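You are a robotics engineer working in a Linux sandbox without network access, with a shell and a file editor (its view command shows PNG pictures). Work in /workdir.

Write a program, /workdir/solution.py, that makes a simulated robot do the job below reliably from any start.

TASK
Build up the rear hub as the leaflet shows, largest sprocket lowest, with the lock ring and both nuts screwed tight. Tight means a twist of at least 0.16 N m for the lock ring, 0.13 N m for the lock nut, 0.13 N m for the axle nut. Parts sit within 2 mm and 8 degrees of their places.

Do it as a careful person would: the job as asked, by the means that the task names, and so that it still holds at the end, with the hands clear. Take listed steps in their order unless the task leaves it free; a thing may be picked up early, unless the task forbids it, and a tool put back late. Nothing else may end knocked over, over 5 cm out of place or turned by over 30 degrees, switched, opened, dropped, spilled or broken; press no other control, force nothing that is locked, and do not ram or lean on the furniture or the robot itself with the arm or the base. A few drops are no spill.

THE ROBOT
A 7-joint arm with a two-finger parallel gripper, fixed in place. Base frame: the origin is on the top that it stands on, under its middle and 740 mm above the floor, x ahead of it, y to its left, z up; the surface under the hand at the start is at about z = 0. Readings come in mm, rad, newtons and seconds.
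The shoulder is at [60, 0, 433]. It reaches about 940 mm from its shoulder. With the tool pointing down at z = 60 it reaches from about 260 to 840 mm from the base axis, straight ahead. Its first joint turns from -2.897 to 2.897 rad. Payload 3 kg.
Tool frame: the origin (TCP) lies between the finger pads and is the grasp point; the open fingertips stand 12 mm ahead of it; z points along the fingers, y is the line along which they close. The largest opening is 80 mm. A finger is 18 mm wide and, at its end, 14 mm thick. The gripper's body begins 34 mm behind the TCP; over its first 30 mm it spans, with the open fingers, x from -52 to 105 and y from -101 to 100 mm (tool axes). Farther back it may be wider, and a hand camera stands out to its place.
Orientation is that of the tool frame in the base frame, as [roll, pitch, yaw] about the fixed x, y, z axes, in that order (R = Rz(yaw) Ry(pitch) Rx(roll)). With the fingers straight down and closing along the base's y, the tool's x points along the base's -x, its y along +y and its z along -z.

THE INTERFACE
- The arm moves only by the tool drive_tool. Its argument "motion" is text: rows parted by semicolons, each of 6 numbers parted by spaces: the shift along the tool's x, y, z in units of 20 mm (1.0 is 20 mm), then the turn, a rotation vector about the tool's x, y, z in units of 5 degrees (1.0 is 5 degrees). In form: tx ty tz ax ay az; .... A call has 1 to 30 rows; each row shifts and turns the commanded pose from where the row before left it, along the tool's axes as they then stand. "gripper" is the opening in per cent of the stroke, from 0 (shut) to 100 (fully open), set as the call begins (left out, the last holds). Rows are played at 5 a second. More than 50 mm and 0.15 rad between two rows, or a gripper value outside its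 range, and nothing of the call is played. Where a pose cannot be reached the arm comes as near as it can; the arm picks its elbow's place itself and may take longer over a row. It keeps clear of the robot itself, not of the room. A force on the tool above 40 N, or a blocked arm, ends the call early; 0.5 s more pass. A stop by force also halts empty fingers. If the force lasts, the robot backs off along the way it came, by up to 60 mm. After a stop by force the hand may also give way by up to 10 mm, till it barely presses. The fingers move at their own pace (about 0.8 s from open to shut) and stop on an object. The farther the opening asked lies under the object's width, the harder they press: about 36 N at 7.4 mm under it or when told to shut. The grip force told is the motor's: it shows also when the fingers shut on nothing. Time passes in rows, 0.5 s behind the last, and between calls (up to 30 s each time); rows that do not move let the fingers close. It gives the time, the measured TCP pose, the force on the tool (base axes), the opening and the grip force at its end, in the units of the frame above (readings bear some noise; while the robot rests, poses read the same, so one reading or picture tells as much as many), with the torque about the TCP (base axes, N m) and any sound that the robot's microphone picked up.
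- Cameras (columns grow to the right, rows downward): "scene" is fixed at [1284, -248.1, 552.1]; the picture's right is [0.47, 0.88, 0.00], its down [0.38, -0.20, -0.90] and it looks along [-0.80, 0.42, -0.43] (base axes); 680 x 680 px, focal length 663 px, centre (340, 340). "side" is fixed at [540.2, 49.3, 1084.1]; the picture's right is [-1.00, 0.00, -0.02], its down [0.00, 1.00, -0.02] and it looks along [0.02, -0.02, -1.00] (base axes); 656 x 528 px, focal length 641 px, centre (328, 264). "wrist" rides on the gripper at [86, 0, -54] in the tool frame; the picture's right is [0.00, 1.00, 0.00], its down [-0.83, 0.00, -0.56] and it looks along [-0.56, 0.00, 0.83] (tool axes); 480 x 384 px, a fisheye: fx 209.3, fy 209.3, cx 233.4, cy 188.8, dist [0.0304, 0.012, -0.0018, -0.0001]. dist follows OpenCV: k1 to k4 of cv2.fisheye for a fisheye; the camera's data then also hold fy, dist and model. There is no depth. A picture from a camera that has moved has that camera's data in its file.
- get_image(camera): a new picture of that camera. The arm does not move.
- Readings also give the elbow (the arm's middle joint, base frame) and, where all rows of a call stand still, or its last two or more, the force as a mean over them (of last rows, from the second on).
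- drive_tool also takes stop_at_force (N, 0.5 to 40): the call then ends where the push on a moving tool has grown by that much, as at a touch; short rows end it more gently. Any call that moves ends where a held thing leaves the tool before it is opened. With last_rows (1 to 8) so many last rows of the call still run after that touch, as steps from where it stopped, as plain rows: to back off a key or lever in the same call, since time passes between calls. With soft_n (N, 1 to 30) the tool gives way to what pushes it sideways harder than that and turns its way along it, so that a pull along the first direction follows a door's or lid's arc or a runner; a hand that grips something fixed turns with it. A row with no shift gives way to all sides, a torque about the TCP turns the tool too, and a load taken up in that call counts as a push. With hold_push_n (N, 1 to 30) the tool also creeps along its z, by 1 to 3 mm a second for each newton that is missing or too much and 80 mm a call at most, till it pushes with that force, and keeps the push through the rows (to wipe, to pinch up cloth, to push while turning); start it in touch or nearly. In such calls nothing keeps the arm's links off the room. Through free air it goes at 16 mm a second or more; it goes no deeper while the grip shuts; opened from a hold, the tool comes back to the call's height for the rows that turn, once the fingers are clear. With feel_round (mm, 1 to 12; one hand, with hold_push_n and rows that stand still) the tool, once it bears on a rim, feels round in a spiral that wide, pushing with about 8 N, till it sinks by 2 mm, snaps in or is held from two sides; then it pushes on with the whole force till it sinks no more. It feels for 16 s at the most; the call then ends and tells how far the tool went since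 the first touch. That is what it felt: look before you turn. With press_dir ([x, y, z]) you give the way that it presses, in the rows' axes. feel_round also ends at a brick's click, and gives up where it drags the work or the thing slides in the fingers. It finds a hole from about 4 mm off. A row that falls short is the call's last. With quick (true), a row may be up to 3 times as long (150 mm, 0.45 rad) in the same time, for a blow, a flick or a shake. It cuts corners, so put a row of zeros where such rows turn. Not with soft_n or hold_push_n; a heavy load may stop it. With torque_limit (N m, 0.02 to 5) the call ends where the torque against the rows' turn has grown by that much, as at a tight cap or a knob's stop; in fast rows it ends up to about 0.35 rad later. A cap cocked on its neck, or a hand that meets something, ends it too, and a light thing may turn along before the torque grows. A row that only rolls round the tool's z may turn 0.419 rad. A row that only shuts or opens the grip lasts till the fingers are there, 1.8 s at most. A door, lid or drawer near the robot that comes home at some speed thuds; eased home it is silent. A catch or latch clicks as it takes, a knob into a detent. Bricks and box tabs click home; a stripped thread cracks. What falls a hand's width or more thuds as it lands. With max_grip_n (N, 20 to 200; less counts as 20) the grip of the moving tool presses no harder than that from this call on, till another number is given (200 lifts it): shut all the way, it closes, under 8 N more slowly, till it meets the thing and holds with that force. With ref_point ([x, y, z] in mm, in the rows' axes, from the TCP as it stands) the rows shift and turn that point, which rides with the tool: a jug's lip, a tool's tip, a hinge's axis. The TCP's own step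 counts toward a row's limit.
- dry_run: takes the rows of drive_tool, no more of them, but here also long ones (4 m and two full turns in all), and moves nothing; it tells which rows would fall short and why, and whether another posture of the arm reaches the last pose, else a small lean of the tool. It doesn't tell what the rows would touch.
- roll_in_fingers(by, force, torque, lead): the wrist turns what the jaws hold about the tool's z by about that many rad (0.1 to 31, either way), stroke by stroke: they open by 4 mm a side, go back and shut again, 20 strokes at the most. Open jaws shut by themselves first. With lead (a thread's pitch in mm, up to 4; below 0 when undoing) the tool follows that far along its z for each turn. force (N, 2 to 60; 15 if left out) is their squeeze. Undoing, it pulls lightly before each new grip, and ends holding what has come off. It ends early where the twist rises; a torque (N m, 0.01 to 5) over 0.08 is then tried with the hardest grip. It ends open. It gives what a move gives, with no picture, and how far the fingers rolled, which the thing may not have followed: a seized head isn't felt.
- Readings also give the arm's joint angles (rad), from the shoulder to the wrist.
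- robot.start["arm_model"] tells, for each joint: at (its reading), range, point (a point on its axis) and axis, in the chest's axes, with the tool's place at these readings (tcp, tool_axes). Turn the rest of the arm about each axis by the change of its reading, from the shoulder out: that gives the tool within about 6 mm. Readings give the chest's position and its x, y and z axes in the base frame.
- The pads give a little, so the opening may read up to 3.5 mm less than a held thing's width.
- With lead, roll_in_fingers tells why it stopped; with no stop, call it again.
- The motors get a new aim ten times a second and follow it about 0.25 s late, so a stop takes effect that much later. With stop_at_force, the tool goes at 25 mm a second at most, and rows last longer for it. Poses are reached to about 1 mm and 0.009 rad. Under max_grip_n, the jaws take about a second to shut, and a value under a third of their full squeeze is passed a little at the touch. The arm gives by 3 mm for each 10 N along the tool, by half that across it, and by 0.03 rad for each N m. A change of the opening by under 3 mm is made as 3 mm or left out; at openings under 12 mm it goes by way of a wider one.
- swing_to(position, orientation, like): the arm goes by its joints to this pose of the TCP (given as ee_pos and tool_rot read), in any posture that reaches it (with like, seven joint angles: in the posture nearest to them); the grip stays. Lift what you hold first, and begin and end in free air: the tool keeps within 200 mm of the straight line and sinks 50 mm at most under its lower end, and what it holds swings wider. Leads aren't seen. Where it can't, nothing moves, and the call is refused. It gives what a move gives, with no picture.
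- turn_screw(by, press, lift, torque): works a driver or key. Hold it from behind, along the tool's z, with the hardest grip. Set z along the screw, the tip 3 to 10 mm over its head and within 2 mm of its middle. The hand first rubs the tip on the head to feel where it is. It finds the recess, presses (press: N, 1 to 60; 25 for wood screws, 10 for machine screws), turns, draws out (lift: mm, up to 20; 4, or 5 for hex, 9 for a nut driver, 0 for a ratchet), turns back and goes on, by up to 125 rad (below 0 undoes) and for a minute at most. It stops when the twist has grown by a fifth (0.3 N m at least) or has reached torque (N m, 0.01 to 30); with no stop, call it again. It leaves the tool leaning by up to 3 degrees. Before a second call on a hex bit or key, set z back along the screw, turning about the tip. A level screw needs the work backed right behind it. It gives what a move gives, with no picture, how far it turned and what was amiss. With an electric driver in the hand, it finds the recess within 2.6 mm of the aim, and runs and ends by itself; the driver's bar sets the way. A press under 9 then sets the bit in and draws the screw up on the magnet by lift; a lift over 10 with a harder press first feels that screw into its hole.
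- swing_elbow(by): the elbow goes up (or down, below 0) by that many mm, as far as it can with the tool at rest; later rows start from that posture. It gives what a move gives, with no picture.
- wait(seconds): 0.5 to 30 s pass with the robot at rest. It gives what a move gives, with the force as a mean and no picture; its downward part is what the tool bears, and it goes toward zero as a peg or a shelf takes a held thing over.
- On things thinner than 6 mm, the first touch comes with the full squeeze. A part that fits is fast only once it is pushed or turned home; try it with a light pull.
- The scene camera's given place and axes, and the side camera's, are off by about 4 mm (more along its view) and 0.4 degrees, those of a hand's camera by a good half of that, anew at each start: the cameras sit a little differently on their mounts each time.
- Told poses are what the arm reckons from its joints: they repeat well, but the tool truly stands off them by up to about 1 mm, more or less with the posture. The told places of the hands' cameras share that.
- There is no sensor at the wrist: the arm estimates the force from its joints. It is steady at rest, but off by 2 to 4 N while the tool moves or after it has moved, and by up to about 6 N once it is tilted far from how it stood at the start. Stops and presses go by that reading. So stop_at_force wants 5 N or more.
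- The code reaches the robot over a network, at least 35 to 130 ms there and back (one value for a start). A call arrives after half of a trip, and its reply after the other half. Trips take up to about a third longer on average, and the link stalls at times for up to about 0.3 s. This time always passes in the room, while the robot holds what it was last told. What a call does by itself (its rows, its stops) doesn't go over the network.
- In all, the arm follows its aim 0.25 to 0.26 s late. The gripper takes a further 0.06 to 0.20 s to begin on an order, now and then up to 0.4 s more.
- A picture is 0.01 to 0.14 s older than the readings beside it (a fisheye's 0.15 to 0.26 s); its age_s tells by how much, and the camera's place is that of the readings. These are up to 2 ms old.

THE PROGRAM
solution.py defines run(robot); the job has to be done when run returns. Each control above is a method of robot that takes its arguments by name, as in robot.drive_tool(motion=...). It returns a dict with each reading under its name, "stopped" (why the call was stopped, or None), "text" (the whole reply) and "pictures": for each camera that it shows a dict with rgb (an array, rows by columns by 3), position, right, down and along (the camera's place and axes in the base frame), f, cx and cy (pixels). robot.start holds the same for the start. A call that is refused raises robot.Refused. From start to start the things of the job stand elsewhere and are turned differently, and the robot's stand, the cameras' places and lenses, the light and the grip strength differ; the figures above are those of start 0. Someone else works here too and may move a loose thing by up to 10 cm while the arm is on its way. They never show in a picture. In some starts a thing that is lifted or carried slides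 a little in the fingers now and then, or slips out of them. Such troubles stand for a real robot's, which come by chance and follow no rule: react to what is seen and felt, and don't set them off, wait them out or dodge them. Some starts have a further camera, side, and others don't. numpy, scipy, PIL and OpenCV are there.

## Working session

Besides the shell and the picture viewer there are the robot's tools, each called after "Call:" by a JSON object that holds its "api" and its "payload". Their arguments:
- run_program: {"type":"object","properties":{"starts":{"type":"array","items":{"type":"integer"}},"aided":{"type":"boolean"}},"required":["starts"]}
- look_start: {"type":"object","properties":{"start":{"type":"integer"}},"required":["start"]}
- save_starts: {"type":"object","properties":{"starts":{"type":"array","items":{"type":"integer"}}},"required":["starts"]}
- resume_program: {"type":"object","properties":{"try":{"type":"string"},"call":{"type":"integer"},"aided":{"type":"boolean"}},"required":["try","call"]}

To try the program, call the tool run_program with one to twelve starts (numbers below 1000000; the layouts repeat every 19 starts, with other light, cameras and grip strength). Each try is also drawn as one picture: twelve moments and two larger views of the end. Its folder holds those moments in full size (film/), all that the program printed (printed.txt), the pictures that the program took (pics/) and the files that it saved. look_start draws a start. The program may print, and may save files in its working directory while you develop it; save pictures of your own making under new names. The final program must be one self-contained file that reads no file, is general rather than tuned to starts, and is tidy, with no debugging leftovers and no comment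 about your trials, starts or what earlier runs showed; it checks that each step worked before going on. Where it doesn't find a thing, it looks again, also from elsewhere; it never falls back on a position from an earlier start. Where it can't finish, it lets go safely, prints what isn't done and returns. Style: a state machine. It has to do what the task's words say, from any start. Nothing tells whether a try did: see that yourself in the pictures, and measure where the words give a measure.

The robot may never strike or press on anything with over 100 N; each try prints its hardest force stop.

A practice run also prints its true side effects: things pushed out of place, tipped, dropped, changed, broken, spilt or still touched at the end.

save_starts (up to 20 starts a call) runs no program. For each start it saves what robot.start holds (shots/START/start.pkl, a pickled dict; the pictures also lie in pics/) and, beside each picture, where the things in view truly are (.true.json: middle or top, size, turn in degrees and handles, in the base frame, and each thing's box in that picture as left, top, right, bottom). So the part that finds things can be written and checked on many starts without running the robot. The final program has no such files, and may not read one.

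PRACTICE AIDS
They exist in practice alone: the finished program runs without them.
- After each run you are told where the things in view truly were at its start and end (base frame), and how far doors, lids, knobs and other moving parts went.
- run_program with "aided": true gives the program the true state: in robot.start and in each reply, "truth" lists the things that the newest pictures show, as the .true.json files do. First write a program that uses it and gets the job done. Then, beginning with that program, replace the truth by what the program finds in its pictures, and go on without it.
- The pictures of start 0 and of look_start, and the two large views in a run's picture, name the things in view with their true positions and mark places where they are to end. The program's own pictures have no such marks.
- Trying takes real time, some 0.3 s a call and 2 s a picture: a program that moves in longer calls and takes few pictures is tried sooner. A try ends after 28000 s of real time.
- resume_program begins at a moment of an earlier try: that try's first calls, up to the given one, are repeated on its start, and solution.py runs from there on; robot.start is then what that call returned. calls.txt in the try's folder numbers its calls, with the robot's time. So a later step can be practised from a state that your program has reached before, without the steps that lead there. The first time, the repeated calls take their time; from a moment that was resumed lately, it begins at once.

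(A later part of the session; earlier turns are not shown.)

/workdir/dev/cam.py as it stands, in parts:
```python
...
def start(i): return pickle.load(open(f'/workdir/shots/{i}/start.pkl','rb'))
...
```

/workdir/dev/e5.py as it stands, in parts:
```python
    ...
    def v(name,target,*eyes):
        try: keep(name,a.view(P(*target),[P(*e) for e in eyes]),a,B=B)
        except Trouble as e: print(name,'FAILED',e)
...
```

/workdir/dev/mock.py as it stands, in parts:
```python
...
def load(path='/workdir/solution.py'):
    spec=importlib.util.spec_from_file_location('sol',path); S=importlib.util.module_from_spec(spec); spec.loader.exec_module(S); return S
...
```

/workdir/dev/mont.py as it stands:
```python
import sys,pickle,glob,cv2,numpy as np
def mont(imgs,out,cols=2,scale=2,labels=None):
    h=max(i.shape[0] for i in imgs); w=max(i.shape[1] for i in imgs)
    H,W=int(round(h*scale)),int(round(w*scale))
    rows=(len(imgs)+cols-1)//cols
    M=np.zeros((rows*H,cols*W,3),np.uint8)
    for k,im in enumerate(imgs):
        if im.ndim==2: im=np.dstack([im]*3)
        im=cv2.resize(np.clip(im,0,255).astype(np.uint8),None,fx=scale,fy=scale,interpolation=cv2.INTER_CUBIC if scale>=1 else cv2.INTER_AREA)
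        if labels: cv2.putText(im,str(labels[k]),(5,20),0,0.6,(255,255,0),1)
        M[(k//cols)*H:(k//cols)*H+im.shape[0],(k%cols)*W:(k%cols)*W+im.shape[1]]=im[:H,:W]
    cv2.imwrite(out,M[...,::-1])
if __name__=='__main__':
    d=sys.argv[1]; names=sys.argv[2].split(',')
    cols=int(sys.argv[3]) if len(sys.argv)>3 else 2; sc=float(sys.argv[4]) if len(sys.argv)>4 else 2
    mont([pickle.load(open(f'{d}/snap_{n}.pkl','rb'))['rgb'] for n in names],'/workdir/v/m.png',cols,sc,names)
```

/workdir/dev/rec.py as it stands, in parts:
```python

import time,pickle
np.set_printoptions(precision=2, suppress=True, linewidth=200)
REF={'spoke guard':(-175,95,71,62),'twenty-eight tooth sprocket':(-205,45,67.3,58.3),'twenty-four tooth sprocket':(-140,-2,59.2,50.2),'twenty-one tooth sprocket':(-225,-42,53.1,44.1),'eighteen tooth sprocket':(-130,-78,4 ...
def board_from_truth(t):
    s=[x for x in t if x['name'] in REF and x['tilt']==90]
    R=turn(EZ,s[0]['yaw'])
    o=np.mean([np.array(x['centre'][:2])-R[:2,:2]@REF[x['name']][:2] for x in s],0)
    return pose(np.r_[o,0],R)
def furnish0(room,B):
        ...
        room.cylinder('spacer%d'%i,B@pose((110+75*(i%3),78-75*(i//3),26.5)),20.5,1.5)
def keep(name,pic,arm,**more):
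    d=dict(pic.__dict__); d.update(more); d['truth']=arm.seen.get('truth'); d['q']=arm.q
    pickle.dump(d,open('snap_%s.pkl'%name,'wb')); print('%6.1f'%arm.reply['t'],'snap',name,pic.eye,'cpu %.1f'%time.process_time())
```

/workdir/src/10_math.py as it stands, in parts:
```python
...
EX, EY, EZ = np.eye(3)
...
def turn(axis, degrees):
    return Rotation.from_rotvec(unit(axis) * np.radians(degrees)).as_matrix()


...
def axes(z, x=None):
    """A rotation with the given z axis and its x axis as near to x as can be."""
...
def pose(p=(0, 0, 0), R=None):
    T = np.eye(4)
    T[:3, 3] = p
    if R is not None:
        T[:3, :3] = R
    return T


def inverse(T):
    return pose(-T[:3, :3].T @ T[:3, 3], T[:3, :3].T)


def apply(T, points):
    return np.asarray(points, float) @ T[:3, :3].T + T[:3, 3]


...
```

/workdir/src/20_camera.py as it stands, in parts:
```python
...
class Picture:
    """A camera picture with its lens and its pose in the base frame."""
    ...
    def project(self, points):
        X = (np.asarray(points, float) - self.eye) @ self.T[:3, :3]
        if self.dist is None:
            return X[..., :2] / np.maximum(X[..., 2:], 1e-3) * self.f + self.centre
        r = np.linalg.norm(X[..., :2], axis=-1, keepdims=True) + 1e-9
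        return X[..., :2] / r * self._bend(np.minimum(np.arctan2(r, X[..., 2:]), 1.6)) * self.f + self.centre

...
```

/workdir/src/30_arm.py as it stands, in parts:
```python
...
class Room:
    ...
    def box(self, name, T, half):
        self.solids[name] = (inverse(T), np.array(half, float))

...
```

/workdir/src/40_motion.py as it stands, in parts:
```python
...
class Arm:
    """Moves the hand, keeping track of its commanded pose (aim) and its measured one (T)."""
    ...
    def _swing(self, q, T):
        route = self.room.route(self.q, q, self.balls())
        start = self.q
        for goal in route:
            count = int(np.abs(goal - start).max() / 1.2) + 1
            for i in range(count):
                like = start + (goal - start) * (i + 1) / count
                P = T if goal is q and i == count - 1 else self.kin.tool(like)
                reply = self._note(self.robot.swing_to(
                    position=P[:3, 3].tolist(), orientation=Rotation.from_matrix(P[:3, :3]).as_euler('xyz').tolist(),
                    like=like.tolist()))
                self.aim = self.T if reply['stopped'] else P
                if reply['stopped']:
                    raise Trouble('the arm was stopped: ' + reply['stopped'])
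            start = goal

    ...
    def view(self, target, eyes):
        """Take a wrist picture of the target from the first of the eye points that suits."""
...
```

```bash
cd /workdir; tail -n 3 runs/009_*/printed.txt; ls -l --time-style=full-iso runs/009_*/snap_h0.pkl runs/009_*/snap_p1.pkl
```

```text
==> runs/009_start0/printed.txt <==
  38.4 snap p0 [344.1 248.5 150.2] cpu 3.6
  50.7 snap p1 [ 389.4 -151.1  110. ] cpu 4.1
real 41.36644196510315

==> runs/009_start10/printed.txt <==
  42.9 snap p0 [710.  284.  150.2] cpu 3.7
  50.8 snap p1 [396.1 537.  109.3] cpu 4.4
real 41.54159116744995

==> runs/009_start4/printed.txt <==
  34.4 snap p0 [ 320.3 -674.9  149.7] cpu 3.1
  40.2 snap p1 [ 571.8 -361.6  111.1] cpu 3.4
real 33.25829362869263

==> runs/009_start6/printed.txt <==
  41.6 snap p0 [ 654.5 -301.9  150.1] cpu 3.5
  51.1 snap p1 [611.4  99.1 110. ] cpu 4.2
real 40.168757915496826
-rw-r--r-- 1 agent agent 556140 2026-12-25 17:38:04.927869506 +0000 runs/009_start0/snap_h0.pkl
-rw-r--r-- 1 agent agent 556140 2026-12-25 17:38:43.471328449 +0000 runs/009_start0/snap_p1.pkl
-rw-r--r-- 1 agent agent 556140 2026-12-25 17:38:06.840272584 +0000 runs/009_start10/snap_h0.pkl
-rw-r--r-- 1 agent agent 556140 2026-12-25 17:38:46.099180683 +0000 runs/009_start10/snap_p1.pkl
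-rw-r--r-- 1 agent agent 556140 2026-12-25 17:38:04.922781785 +0000 runs/009_start4/snap_h0.pkl
-rw-r--r-- 1 agent agent 556140 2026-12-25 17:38:36.056804732 +0000 runs/009_start4/snap_p1.pkl
-rw-r--r-- 1 agent agent 556140 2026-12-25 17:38:04.710569933 +0000 runs/009_start6/snap_h0.pkl
-rw-r--r-- 1 agent agent 556140 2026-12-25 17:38:42.787122911 +0000 runs/009_start6/snap_p1.pkl
```

```bash
cd /workdir; cat > dev/d.py <<'E'
import sys,os,glob,pickle,cv2,numpy as np
sys.path.insert(0,'/workdir/dev')
from mont import mont
np.set_printoptions(precision=2,suppress=True,linewidth=200)
for f in sorted(glob.glob('/workdir/src/*.py')): exec(compile(open(f).read(),f,'exec'))
def snap(run,name):
    d=pickle.load(open(f'/workdir/runs/{run}/snap_{name}.pkl','rb'))
    if 'position' in d:
        p=Picture(d); p.tool=d['T']; p.opening=d.get('opening'); p.truth=d.get('truth'); return p
    p=Picture.__new__(Picture); p.__dict__.update(d); return p
def rect(pic,T,w,h,res):
    u=(np.arange(int(w*res))+.5)/res-w/2; v=h/2-(np.arange(int(h*res))+.5)/res
    P=apply(T,np.stack(np.broadcast_arrays(u[None,:],v[:,None],0.),-1))
    uv=pic.project(P).astype(np.float32)
    return cv2.remap(pic.rgb,uv[...,0],uv[...,1],cv2.INTER_CUBIC)
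def gam(x,g=.6): return (255*(x/255.)**g).astype(np.uint8)
def grid(im,w,h,res,st=10,o=(0,0)):
    im=im.copy()
    for y in np.arange(np.ceil((o[1]-h/2)/st)*st,o[1]+h/2,st):
        r=int((h/2-(y-o[1]))*res); im[r:r+1,::4]=(0,255,255); cv2.putText(im,'%g'%y,(0,r),0,.4,(255,255,0))
    for x in np.arange(np.ceil((o[0]-w/2)/st)*st,o[0]+w/2,st):
        c=int((x-o[0]+w/2)*res); im[::4,c:c+1]=(0,255,255); cv2.putText(im,'%g'%x,(c,10),0,.4,(255,255,0))
    return im
def zoom(pic,P,half,k,pts=None,g=1):
    c=pic.project(P); M=np.array([[k,0,k*half-k*c[0]],[0,k,k*half-k*c[1]]],float)
    im=gam(cv2.warpAffine(pic.rgb,M,(int(2*half*k),)*2,flags=cv2.INTER_CUBIC),g)
    if pts is not None and len(pts):
        for u in np.round((pic.project(pts)-c+half)*k).astype(int).reshape(-1,2):
            if 0<=u[0]<im.shape[1] and 0<=u[1]<im.shape[0]: im[u[1],u[0]]=(0,255,0)
    return im
def show(ims,cols=4,scale=1,labels=None): mont(ims,'/workdir/v/m.png',cols,scale,labels)
E
python - <<'E'
exec(open('/workdir/dev/d.py').read())
ims=[];lab=[]
for r in ('009_start4','009_start6'):
    for n in ('h1','s0','s2','s4','p0','p1'):
        ims.append(snap(r,n).rgb[:330]); lab.append(r[4:]+n)
show(ims,4,.8,lab)
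E
```

```text
(no output)
```

View /workdir/v/m.png

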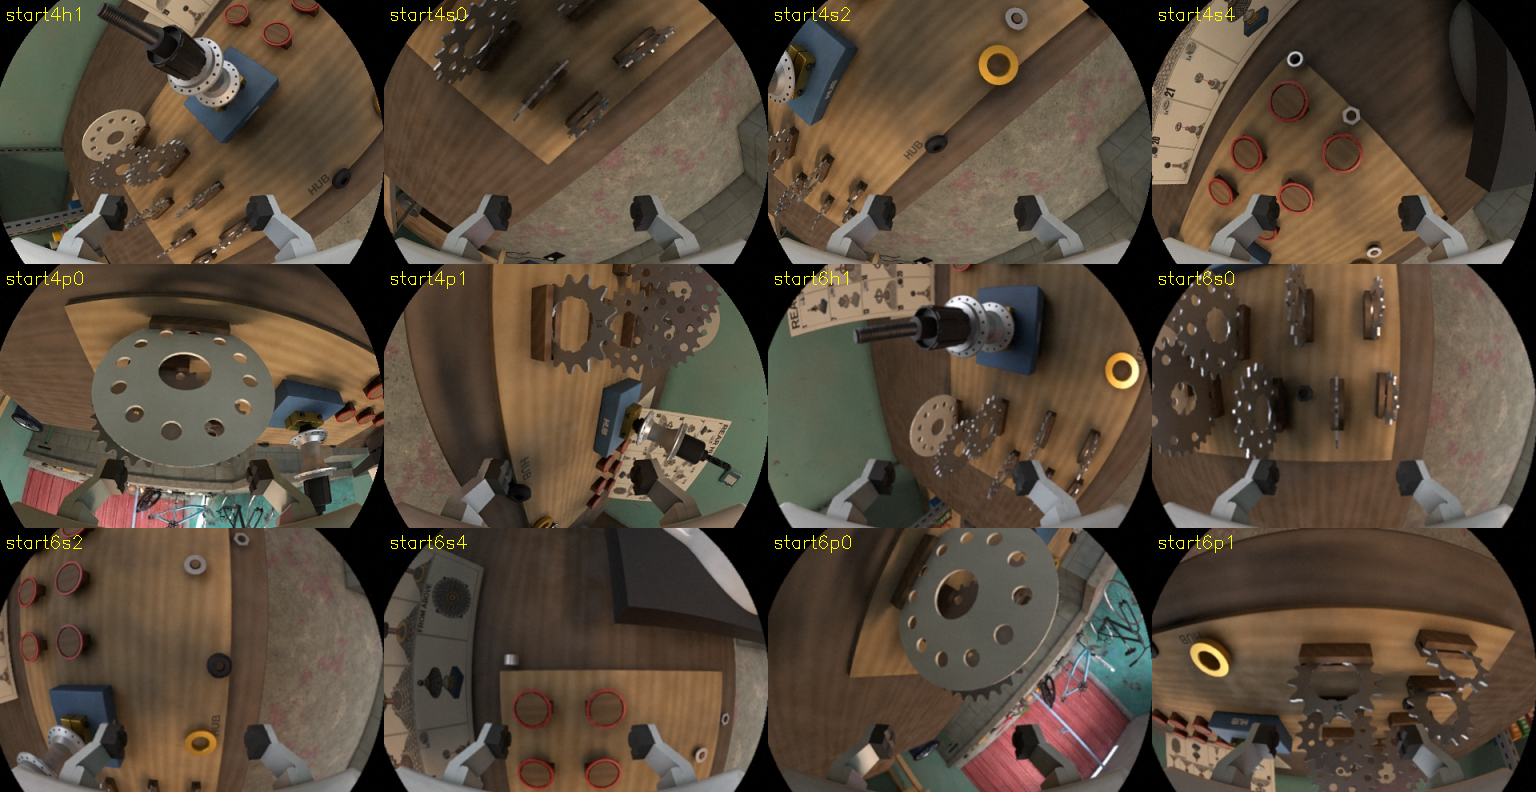

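```bash
cd /workdir; python - <<'E'
exec(open('/workdir/dev/d.py').read())
ims=[]
for r,n,P,h in (('009_start6','p1',(-45,-168,14),40),('009_start4','s2',(150,-150,14),40),('009_start4','s4',(260,3,20),40),('009_start4','p0',(110,3,20),30),
   ('009_start6','h1',(0,0,170),64),('009_start4','h1',(0,0,170),64),('009_start10','h2',(0,0,170),64),('009_start0','h3',(0,0,170),64)):
    p=snap(r,n); ims.append(zoom(p,apply(p.B,P),h,192/h,g=.7))
p=snap('003_start0','m'); print(p.eye)
ims.append(zoom(p,np.array([705,78,20.]),48,4,g=.8))
p=snap('003_start0','k'); ims.append(zoom(p,np.array([700,-112,10.]),64,3,g=.8))
p=snap('003_start0','j'); ims.append(zoom(p,np.array([620,-108,10.]),32,6,g=.8))
p=snap('003_start0','k'); ims.append(zoom(p,np.array([705,-65,20.]),32,6,g=.8))
show(ims,4,1)
E
```

```text
Traceback (most recent call last):
  File "<stdin>", line 6, in <module>
  File "<string>", line 9, in snap
KeyError: 'T'
```

View /workdir/v/m.png

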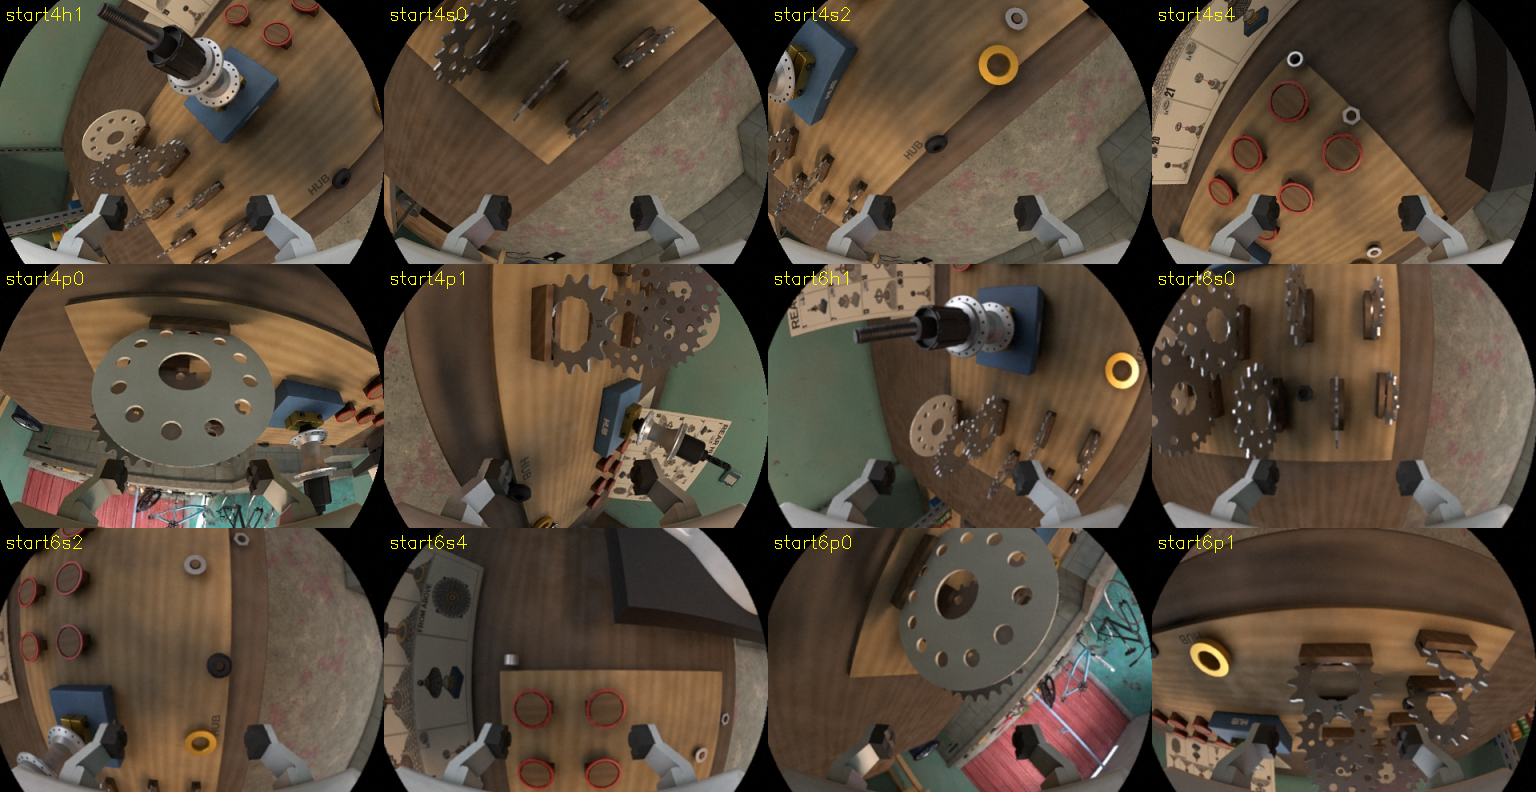

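```bash
cd /workdir; sed -i "s/p.tool=d\['T'\]/p.tool=d.get('T')/" dev/d.py; echo "if os.path.exists('/workdir/v/m.png'): os.remove('/workdir/v/m.png')" >> dev/d.py; python - <<'E'
exec(open('/workdir/dev/d.py').read())
p=snap('004_start14','top0')
im=grid(rect(p,pose((520+130,75-60,14)),400,300,2),400,300,2,50,(130,-60))
p=snap('005_start15','top0')
im2=grid(rect(p,pose((520+130,75-60,14)),400,300,2),400,300,2,50,(130,-60))
show([im,im2],2,.8)
E
```

```text
(no output)
```

View /workdir/v/m.png

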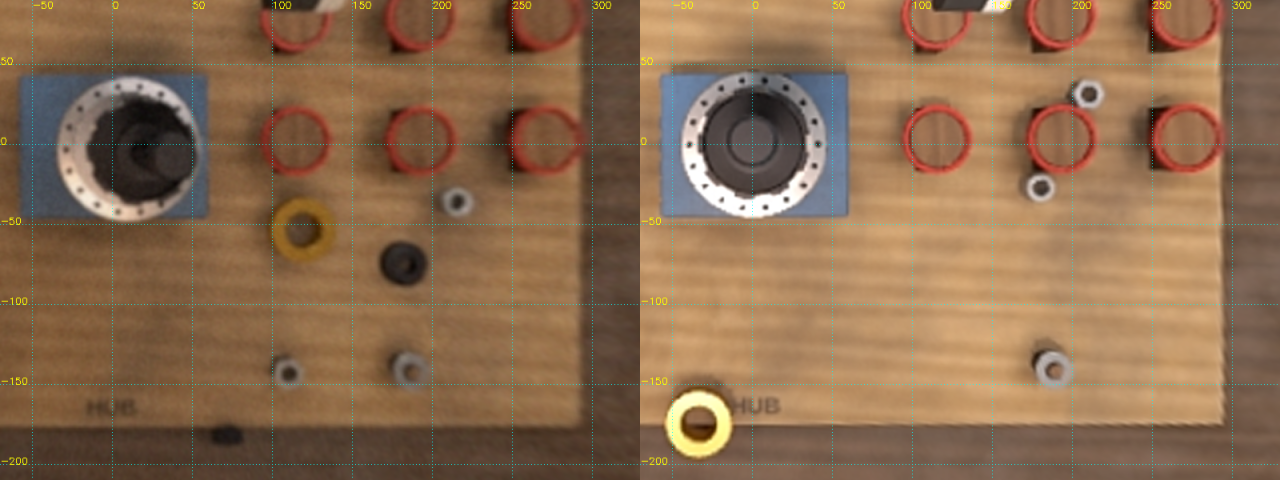

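```bash
cd /workdir; python - <<'E'
s=open('dev/rec.py').read()
s=s.replace("def keep(","_log=open('log.txt','a') if os.getcwd()!='/workdir' else None\ndef log(*a): print(*a,file=_log,flush=True)\ndef keep(").replace("import time,pickle","import time,pickle,os").replace("; print('%6.1f'","; log('%6.1f'")
open('dev/rec.py','w').write(s)
E
cat > dev/e6.py <<'E'
def run(robot):
    a=Arm(robot); B=board_from_truth(robot.start['truth']); furnish0(a.room,B)
    a.room.box('small',B@pose((170,-80,14)),(90,80,12))
    P=lambda *p: apply(B,p)
    def v(name,target,*eyes):
        try: keep(name,a.view(P(*target),[P(*e) for e in eyes]),a,B=B)
        except Trouble as e: print(name,'FAILED',e)
    for n,(x,y,z) in dict(ring=(117,-53,14),seal=(183,-74,13),sleeve=(213,-35,14),anut=(110,-143,13),washer=(185,-141,22),lnut=(71,-182,8),ped=(110,3,22)).items():
        v(n+'_t',(x,y,z),*[(x,y,h) for h in (70,80,95)])
        v(n+'_s',(x,y,z),*[(x,y-d,h) for d,h in ((70,55),(70,65),(70,80),(80,100))])
    v('ped_x',(260,3,20),(330,3,55),(330,3,70))
    v('fh_s',(0,0,160),(0,-55,165),(0,-65,165))
    v('fh_o',(0,0,160),(0,-45,205),(0,-55,210))
    v('fh_a',(0,0,195),(0,-55,195),(0,-65,195))
    v('fh_l',(0,0,80),(0,-110,85),(0,-120,100))
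    v('fh_t',(0,0,160),(0,0,262))
    for n,(x,y,z,r) in REF.items():
        v('f%d'%r,(x,y,z),*[(x,y-d,z+h) for d,h in ((80,40),(80,60),(80,80),(80,110))])
E
cat src/10_math.py src/20_camera.py src/30_arm.py src/40_motion.py dev/rec.py dev/e6.py > solution.py; python dev/mock.py 14
```

```text
== start 14
ring_t FAILED out of reach
   2.8 snap ring_s [637. -48.  65.] cpu 1.2
seal_t FAILED out of reach
   5.4 snap seal_s [703. -69.  65.] cpu 1.7
sleeve_t FAILED out of reach
   8.0 snap sleeve_s [733. -30.  65.] cpu 2.3
  15.9 snap anut_t [630. -68.  95.] cpu 2.9
  25.3 snap anut_s [ 630. -138.   55.] cpu 3.6
  34.9 snap washer_t [705. -66.  95.] cpu 4.3
  44.3 snap washer_s [ 705. -136.   55.] cpu 4.9
  51.4 snap lnut_t [ 591. -107.   95.] cpu 5.6
  56.6 snap lnut_s [ 591. -177.   55.] cpu 6.1
ped_t FAILED out of reach
  59.9 snap ped_s [630.   8.  65.] cpu 7.0
ped_x FAILED out of reach
  62.5 snap fh_s [520.  20. 165.] cpu 7.5
  65.4 snap fh_o [520.  30. 205.] cpu 7.8
  66.8 snap fh_a [520.  20. 195.] cpu 7.9
  70.0 snap fh_l [520. -35.  85.] cpu 8.3
  81.8 snap fh_t [520.  75. 262.] cpu 9.2
  87.7 snap f62 [345.  90. 151.] cpu 9.6
  91.0 snap f58 [315.   40.  127.3] cpu 10.0
  94.3 snap f50 [380.   -7.  119.2] cpu 10.4
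  95.6 snap f44 [295.  -47.  113.1] cpu 10.7
  97.0 snap f38 [390. -83. 107.] cpu 11.0
 100.0 snap f34 [ 295. -115.   83.] cpu 11.4
 103.1 snap f30 [ 390. -150.   79.] cpu 11.8
 106.0 snap f26 [ 305. -165.   75.] cpu 12.2
calls 61 t 106.0470840263606
```

```bash
cd /workdir; sed -i 's/for h in (70,80,95)/for h in (85,100,115,130)/; s/(330,3,55),(330,3,70)/(330,3,70),(330,3,90),(330,3,110)/' dev/e6.py; cat src/10_math.py src/20_camera.py src/30_arm.py src/40_motion.py dev/rec.py dev/e6.py > solution.py; python dev/mock.py 14 | grep -v snap
```

```text
== start 14
calls 73 t 134.53878774747787
```

Call:
{"api": "run_program", "payload": {"starts": [14], "aided": true}}

```text
start 14: the program ran to its end; ended at 126 s after 100 calls; force stops 0; side effects: none; picture: runs/010_start14/film.png
truly, at the start (base frame, mm): spoke guard middle [345.0, 170.0, 71.0], turned 0.0 degrees; twenty-eight tooth sprocket middle [315.0, 120.0, 67.0], turned 0.0 degrees; sprocket spacer middle [630.0, 153.0, 27.0], turned 0.0 degrees; twenty-four tooth sprocket middle [380.0, 73.0, 59.0], turned 0.0 degrees; sprocket spacer middle [705.0, 153.0, 27.0], turned 0.0 degrees; twenty-one tooth sprocket middle [295.0, 33.0, 53.0], turned 0.0 degrees; sprocket spacer middle [780.0, 153.0, 27.0], turned 0.0 degrees; eighteen tooth sprocket middle [390.0, -3.0, 47.0], turned 0.0 degrees; sprocket spacer middle [630.0, 78.0, 27.0], turned 0.0 degrees; sixteen tooth sprocket middle [295.0, -35.0, 43.0], turned 0.0 degrees; sprocket spacer middle [705.0, 78.0, 27.0], turned 0.0 degrees; fourteen tooth sprocket middle [390.0, -70.0, 39.0], turned 0.0 degrees; sprocket spacer middle [780.0, 78.0, 27.0], turned 0.0 degrees; twelve tooth sprocket middle [305.0, -85.0,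 35.0], turned 0.0 degrees; dust seal middle [705.0, 0.0, 13.0], turned 0.0 degrees; axle sleeve middle [733.0, 40.0, 15.0], turned -22.0 degrees
truly, at the end (base frame, mm): spoke guard middle [345.0, 170.0, 71.0], turned 0.0 degrees; twenty-eight tooth sprocket middle [315.0, 120.0, 67.0], turned 0.0 degrees; sprocket spacer middle [630.0, 153.0, 27.0], turned 0.0 degrees; twenty-four tooth sprocket middle [380.0, 73.0, 59.0], turned 0.0 degrees; sprocket spacer middle [705.0, 153.0, 27.0], turned 0.0 degrees; twenty-one tooth sprocket middle [295.0, 33.0, 53.0], turned 0.0 degrees; sprocket spacer middle [780.0, 153.0, 27.0], turned 0.0 degrees; eighteen tooth sprocket middle [390.0, -3.0, 47.0], turned 0.0 degrees; sprocket spacer middle [630.0, 78.0, 27.0], turned 0.0 degrees; sixteen tooth sprocket middle [295.0, -35.0, 43.0], turned 0.0 degrees; sprocket spacer middle [705.0, 78.0, 27.0], turned 0.0 degrees; fourteen tooth sprocket middle [390.0, -70.0, 39.0], turned 0.0 degrees; sprocket spacer middle [780.0, 78.0, 27.0], turned 0.0 degrees; twelve tooth sprocket middle [305.0, -85.0, 35.0], turned 0.0 degrees; dust seal middle [705.0, 0.0, 13.0], turned 0.0 degrees; axle sleeve middle [733.0, 40.0, 15.0], turned -22.0 degrees
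```

```bash
cd /workdir; python - <<'E'
exec(open('/workdir/dev/d.py').read())
ims=[]
D=dict(ring=(117,-53,14),seal=(185,-75,13),sleeve=(213,-35,14),anut=(110,-143,13),washer=(185,-141,20),lnut=(71,-182,8),ped=(110,3,22))
for suf in ('_t','_s'):
  for n,P in D.items():
    p=snap('010_start14',n+suf); B=p.B; P=apply(B,P)
    R=axes(p.eye-P,B[:3,0]); w=60 if n in('ring','ped') else 40
    ims.append(grid(gam(rect(p,pose(P,R),w,w,240/w),.65),w,w,240/w,10)); print(n+suf,apply(inverse(B),p.eye))
show(ims,7,1)
E
```

```text
ring_t [116.7 -52.5 114.8]
seal_t [183.2 -72.8 114.5]
sleeve_t [212.8 -33.8 114.4]
anut_t [ 109.1 -141.7   99.6]
washer_t [ 184.4 -141.1   85. ]
lnut_t [  70.  -181.5   84.6]
ped_t [110.1   3.9 114.9]
ring_s [ 116.9 -122.4   65.3]
seal_s [ 182.1 -143.9   64.8]
sleeve_s [ 212.8 -104.    66.1]
anut_s [ 109.2 -212.7   55. ]
washer_s [ 185.4 -210.8   54.8]
lnut_s [  71.1 -252.2   54.5]
ped_s [110.2 -66.6  65.3]
```

View /workdir/v/m.png

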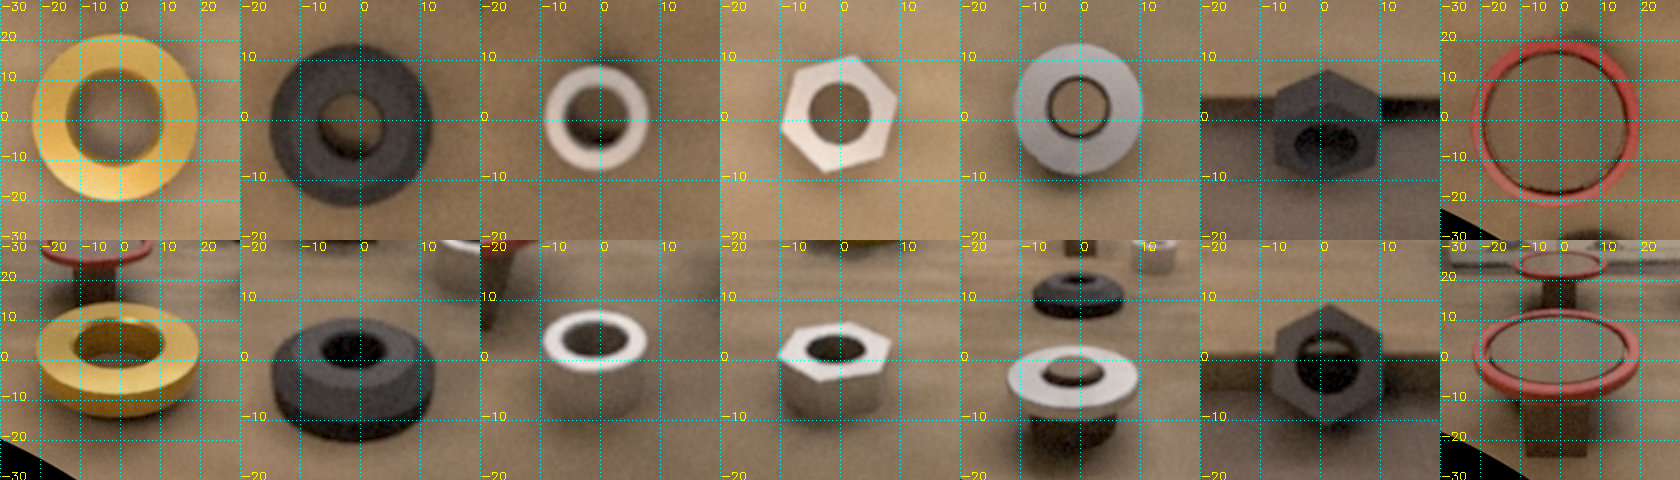

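```bash
cd /workdir; python - <<'E'
exec(open('/workdir/dev/d.py').read())
ims=[]
for n,P,w in (('fh_s',(0,0,155),60),('fh_o',(0,0,160),60),('fh_a',(0,0,190),60),('fh_l',(0,0,85),120)):
    p=snap('010_start14',n); B=p.B; Q=apply(B,P)
    R=axes(-B[:3,1] if n!='fh_o' else p.eye-Q,B[:3,0])
    ims.append(grid(gam(rect(p,pose(Q,R),w,w,400/w),.55),w,w,400/w,10,(0,P[2])))
show(ims,4,1)
E
```

```text
(no output)
```

View /workdir/v/m.png

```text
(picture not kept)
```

```bash
cd /workdir; python - <<'E'
exec(open('/workdir/dev/d.py').read())
exec(open('/workdir/dev/rec.py').read().split('def board_from')[0].split('linewidth=200)')[1])
ims=[]
for n,(x,y,z,r) in REF.items():
    p=snap('010_start14','f%d'%r); B=p.B; w=2*r+10
    ims.append(gam(rect(p,B@pose((x,y-1,z),turn(EX,90)),w,w,400/w),.65))
show(ims,4,1)
E
```

```text
(no output)
```

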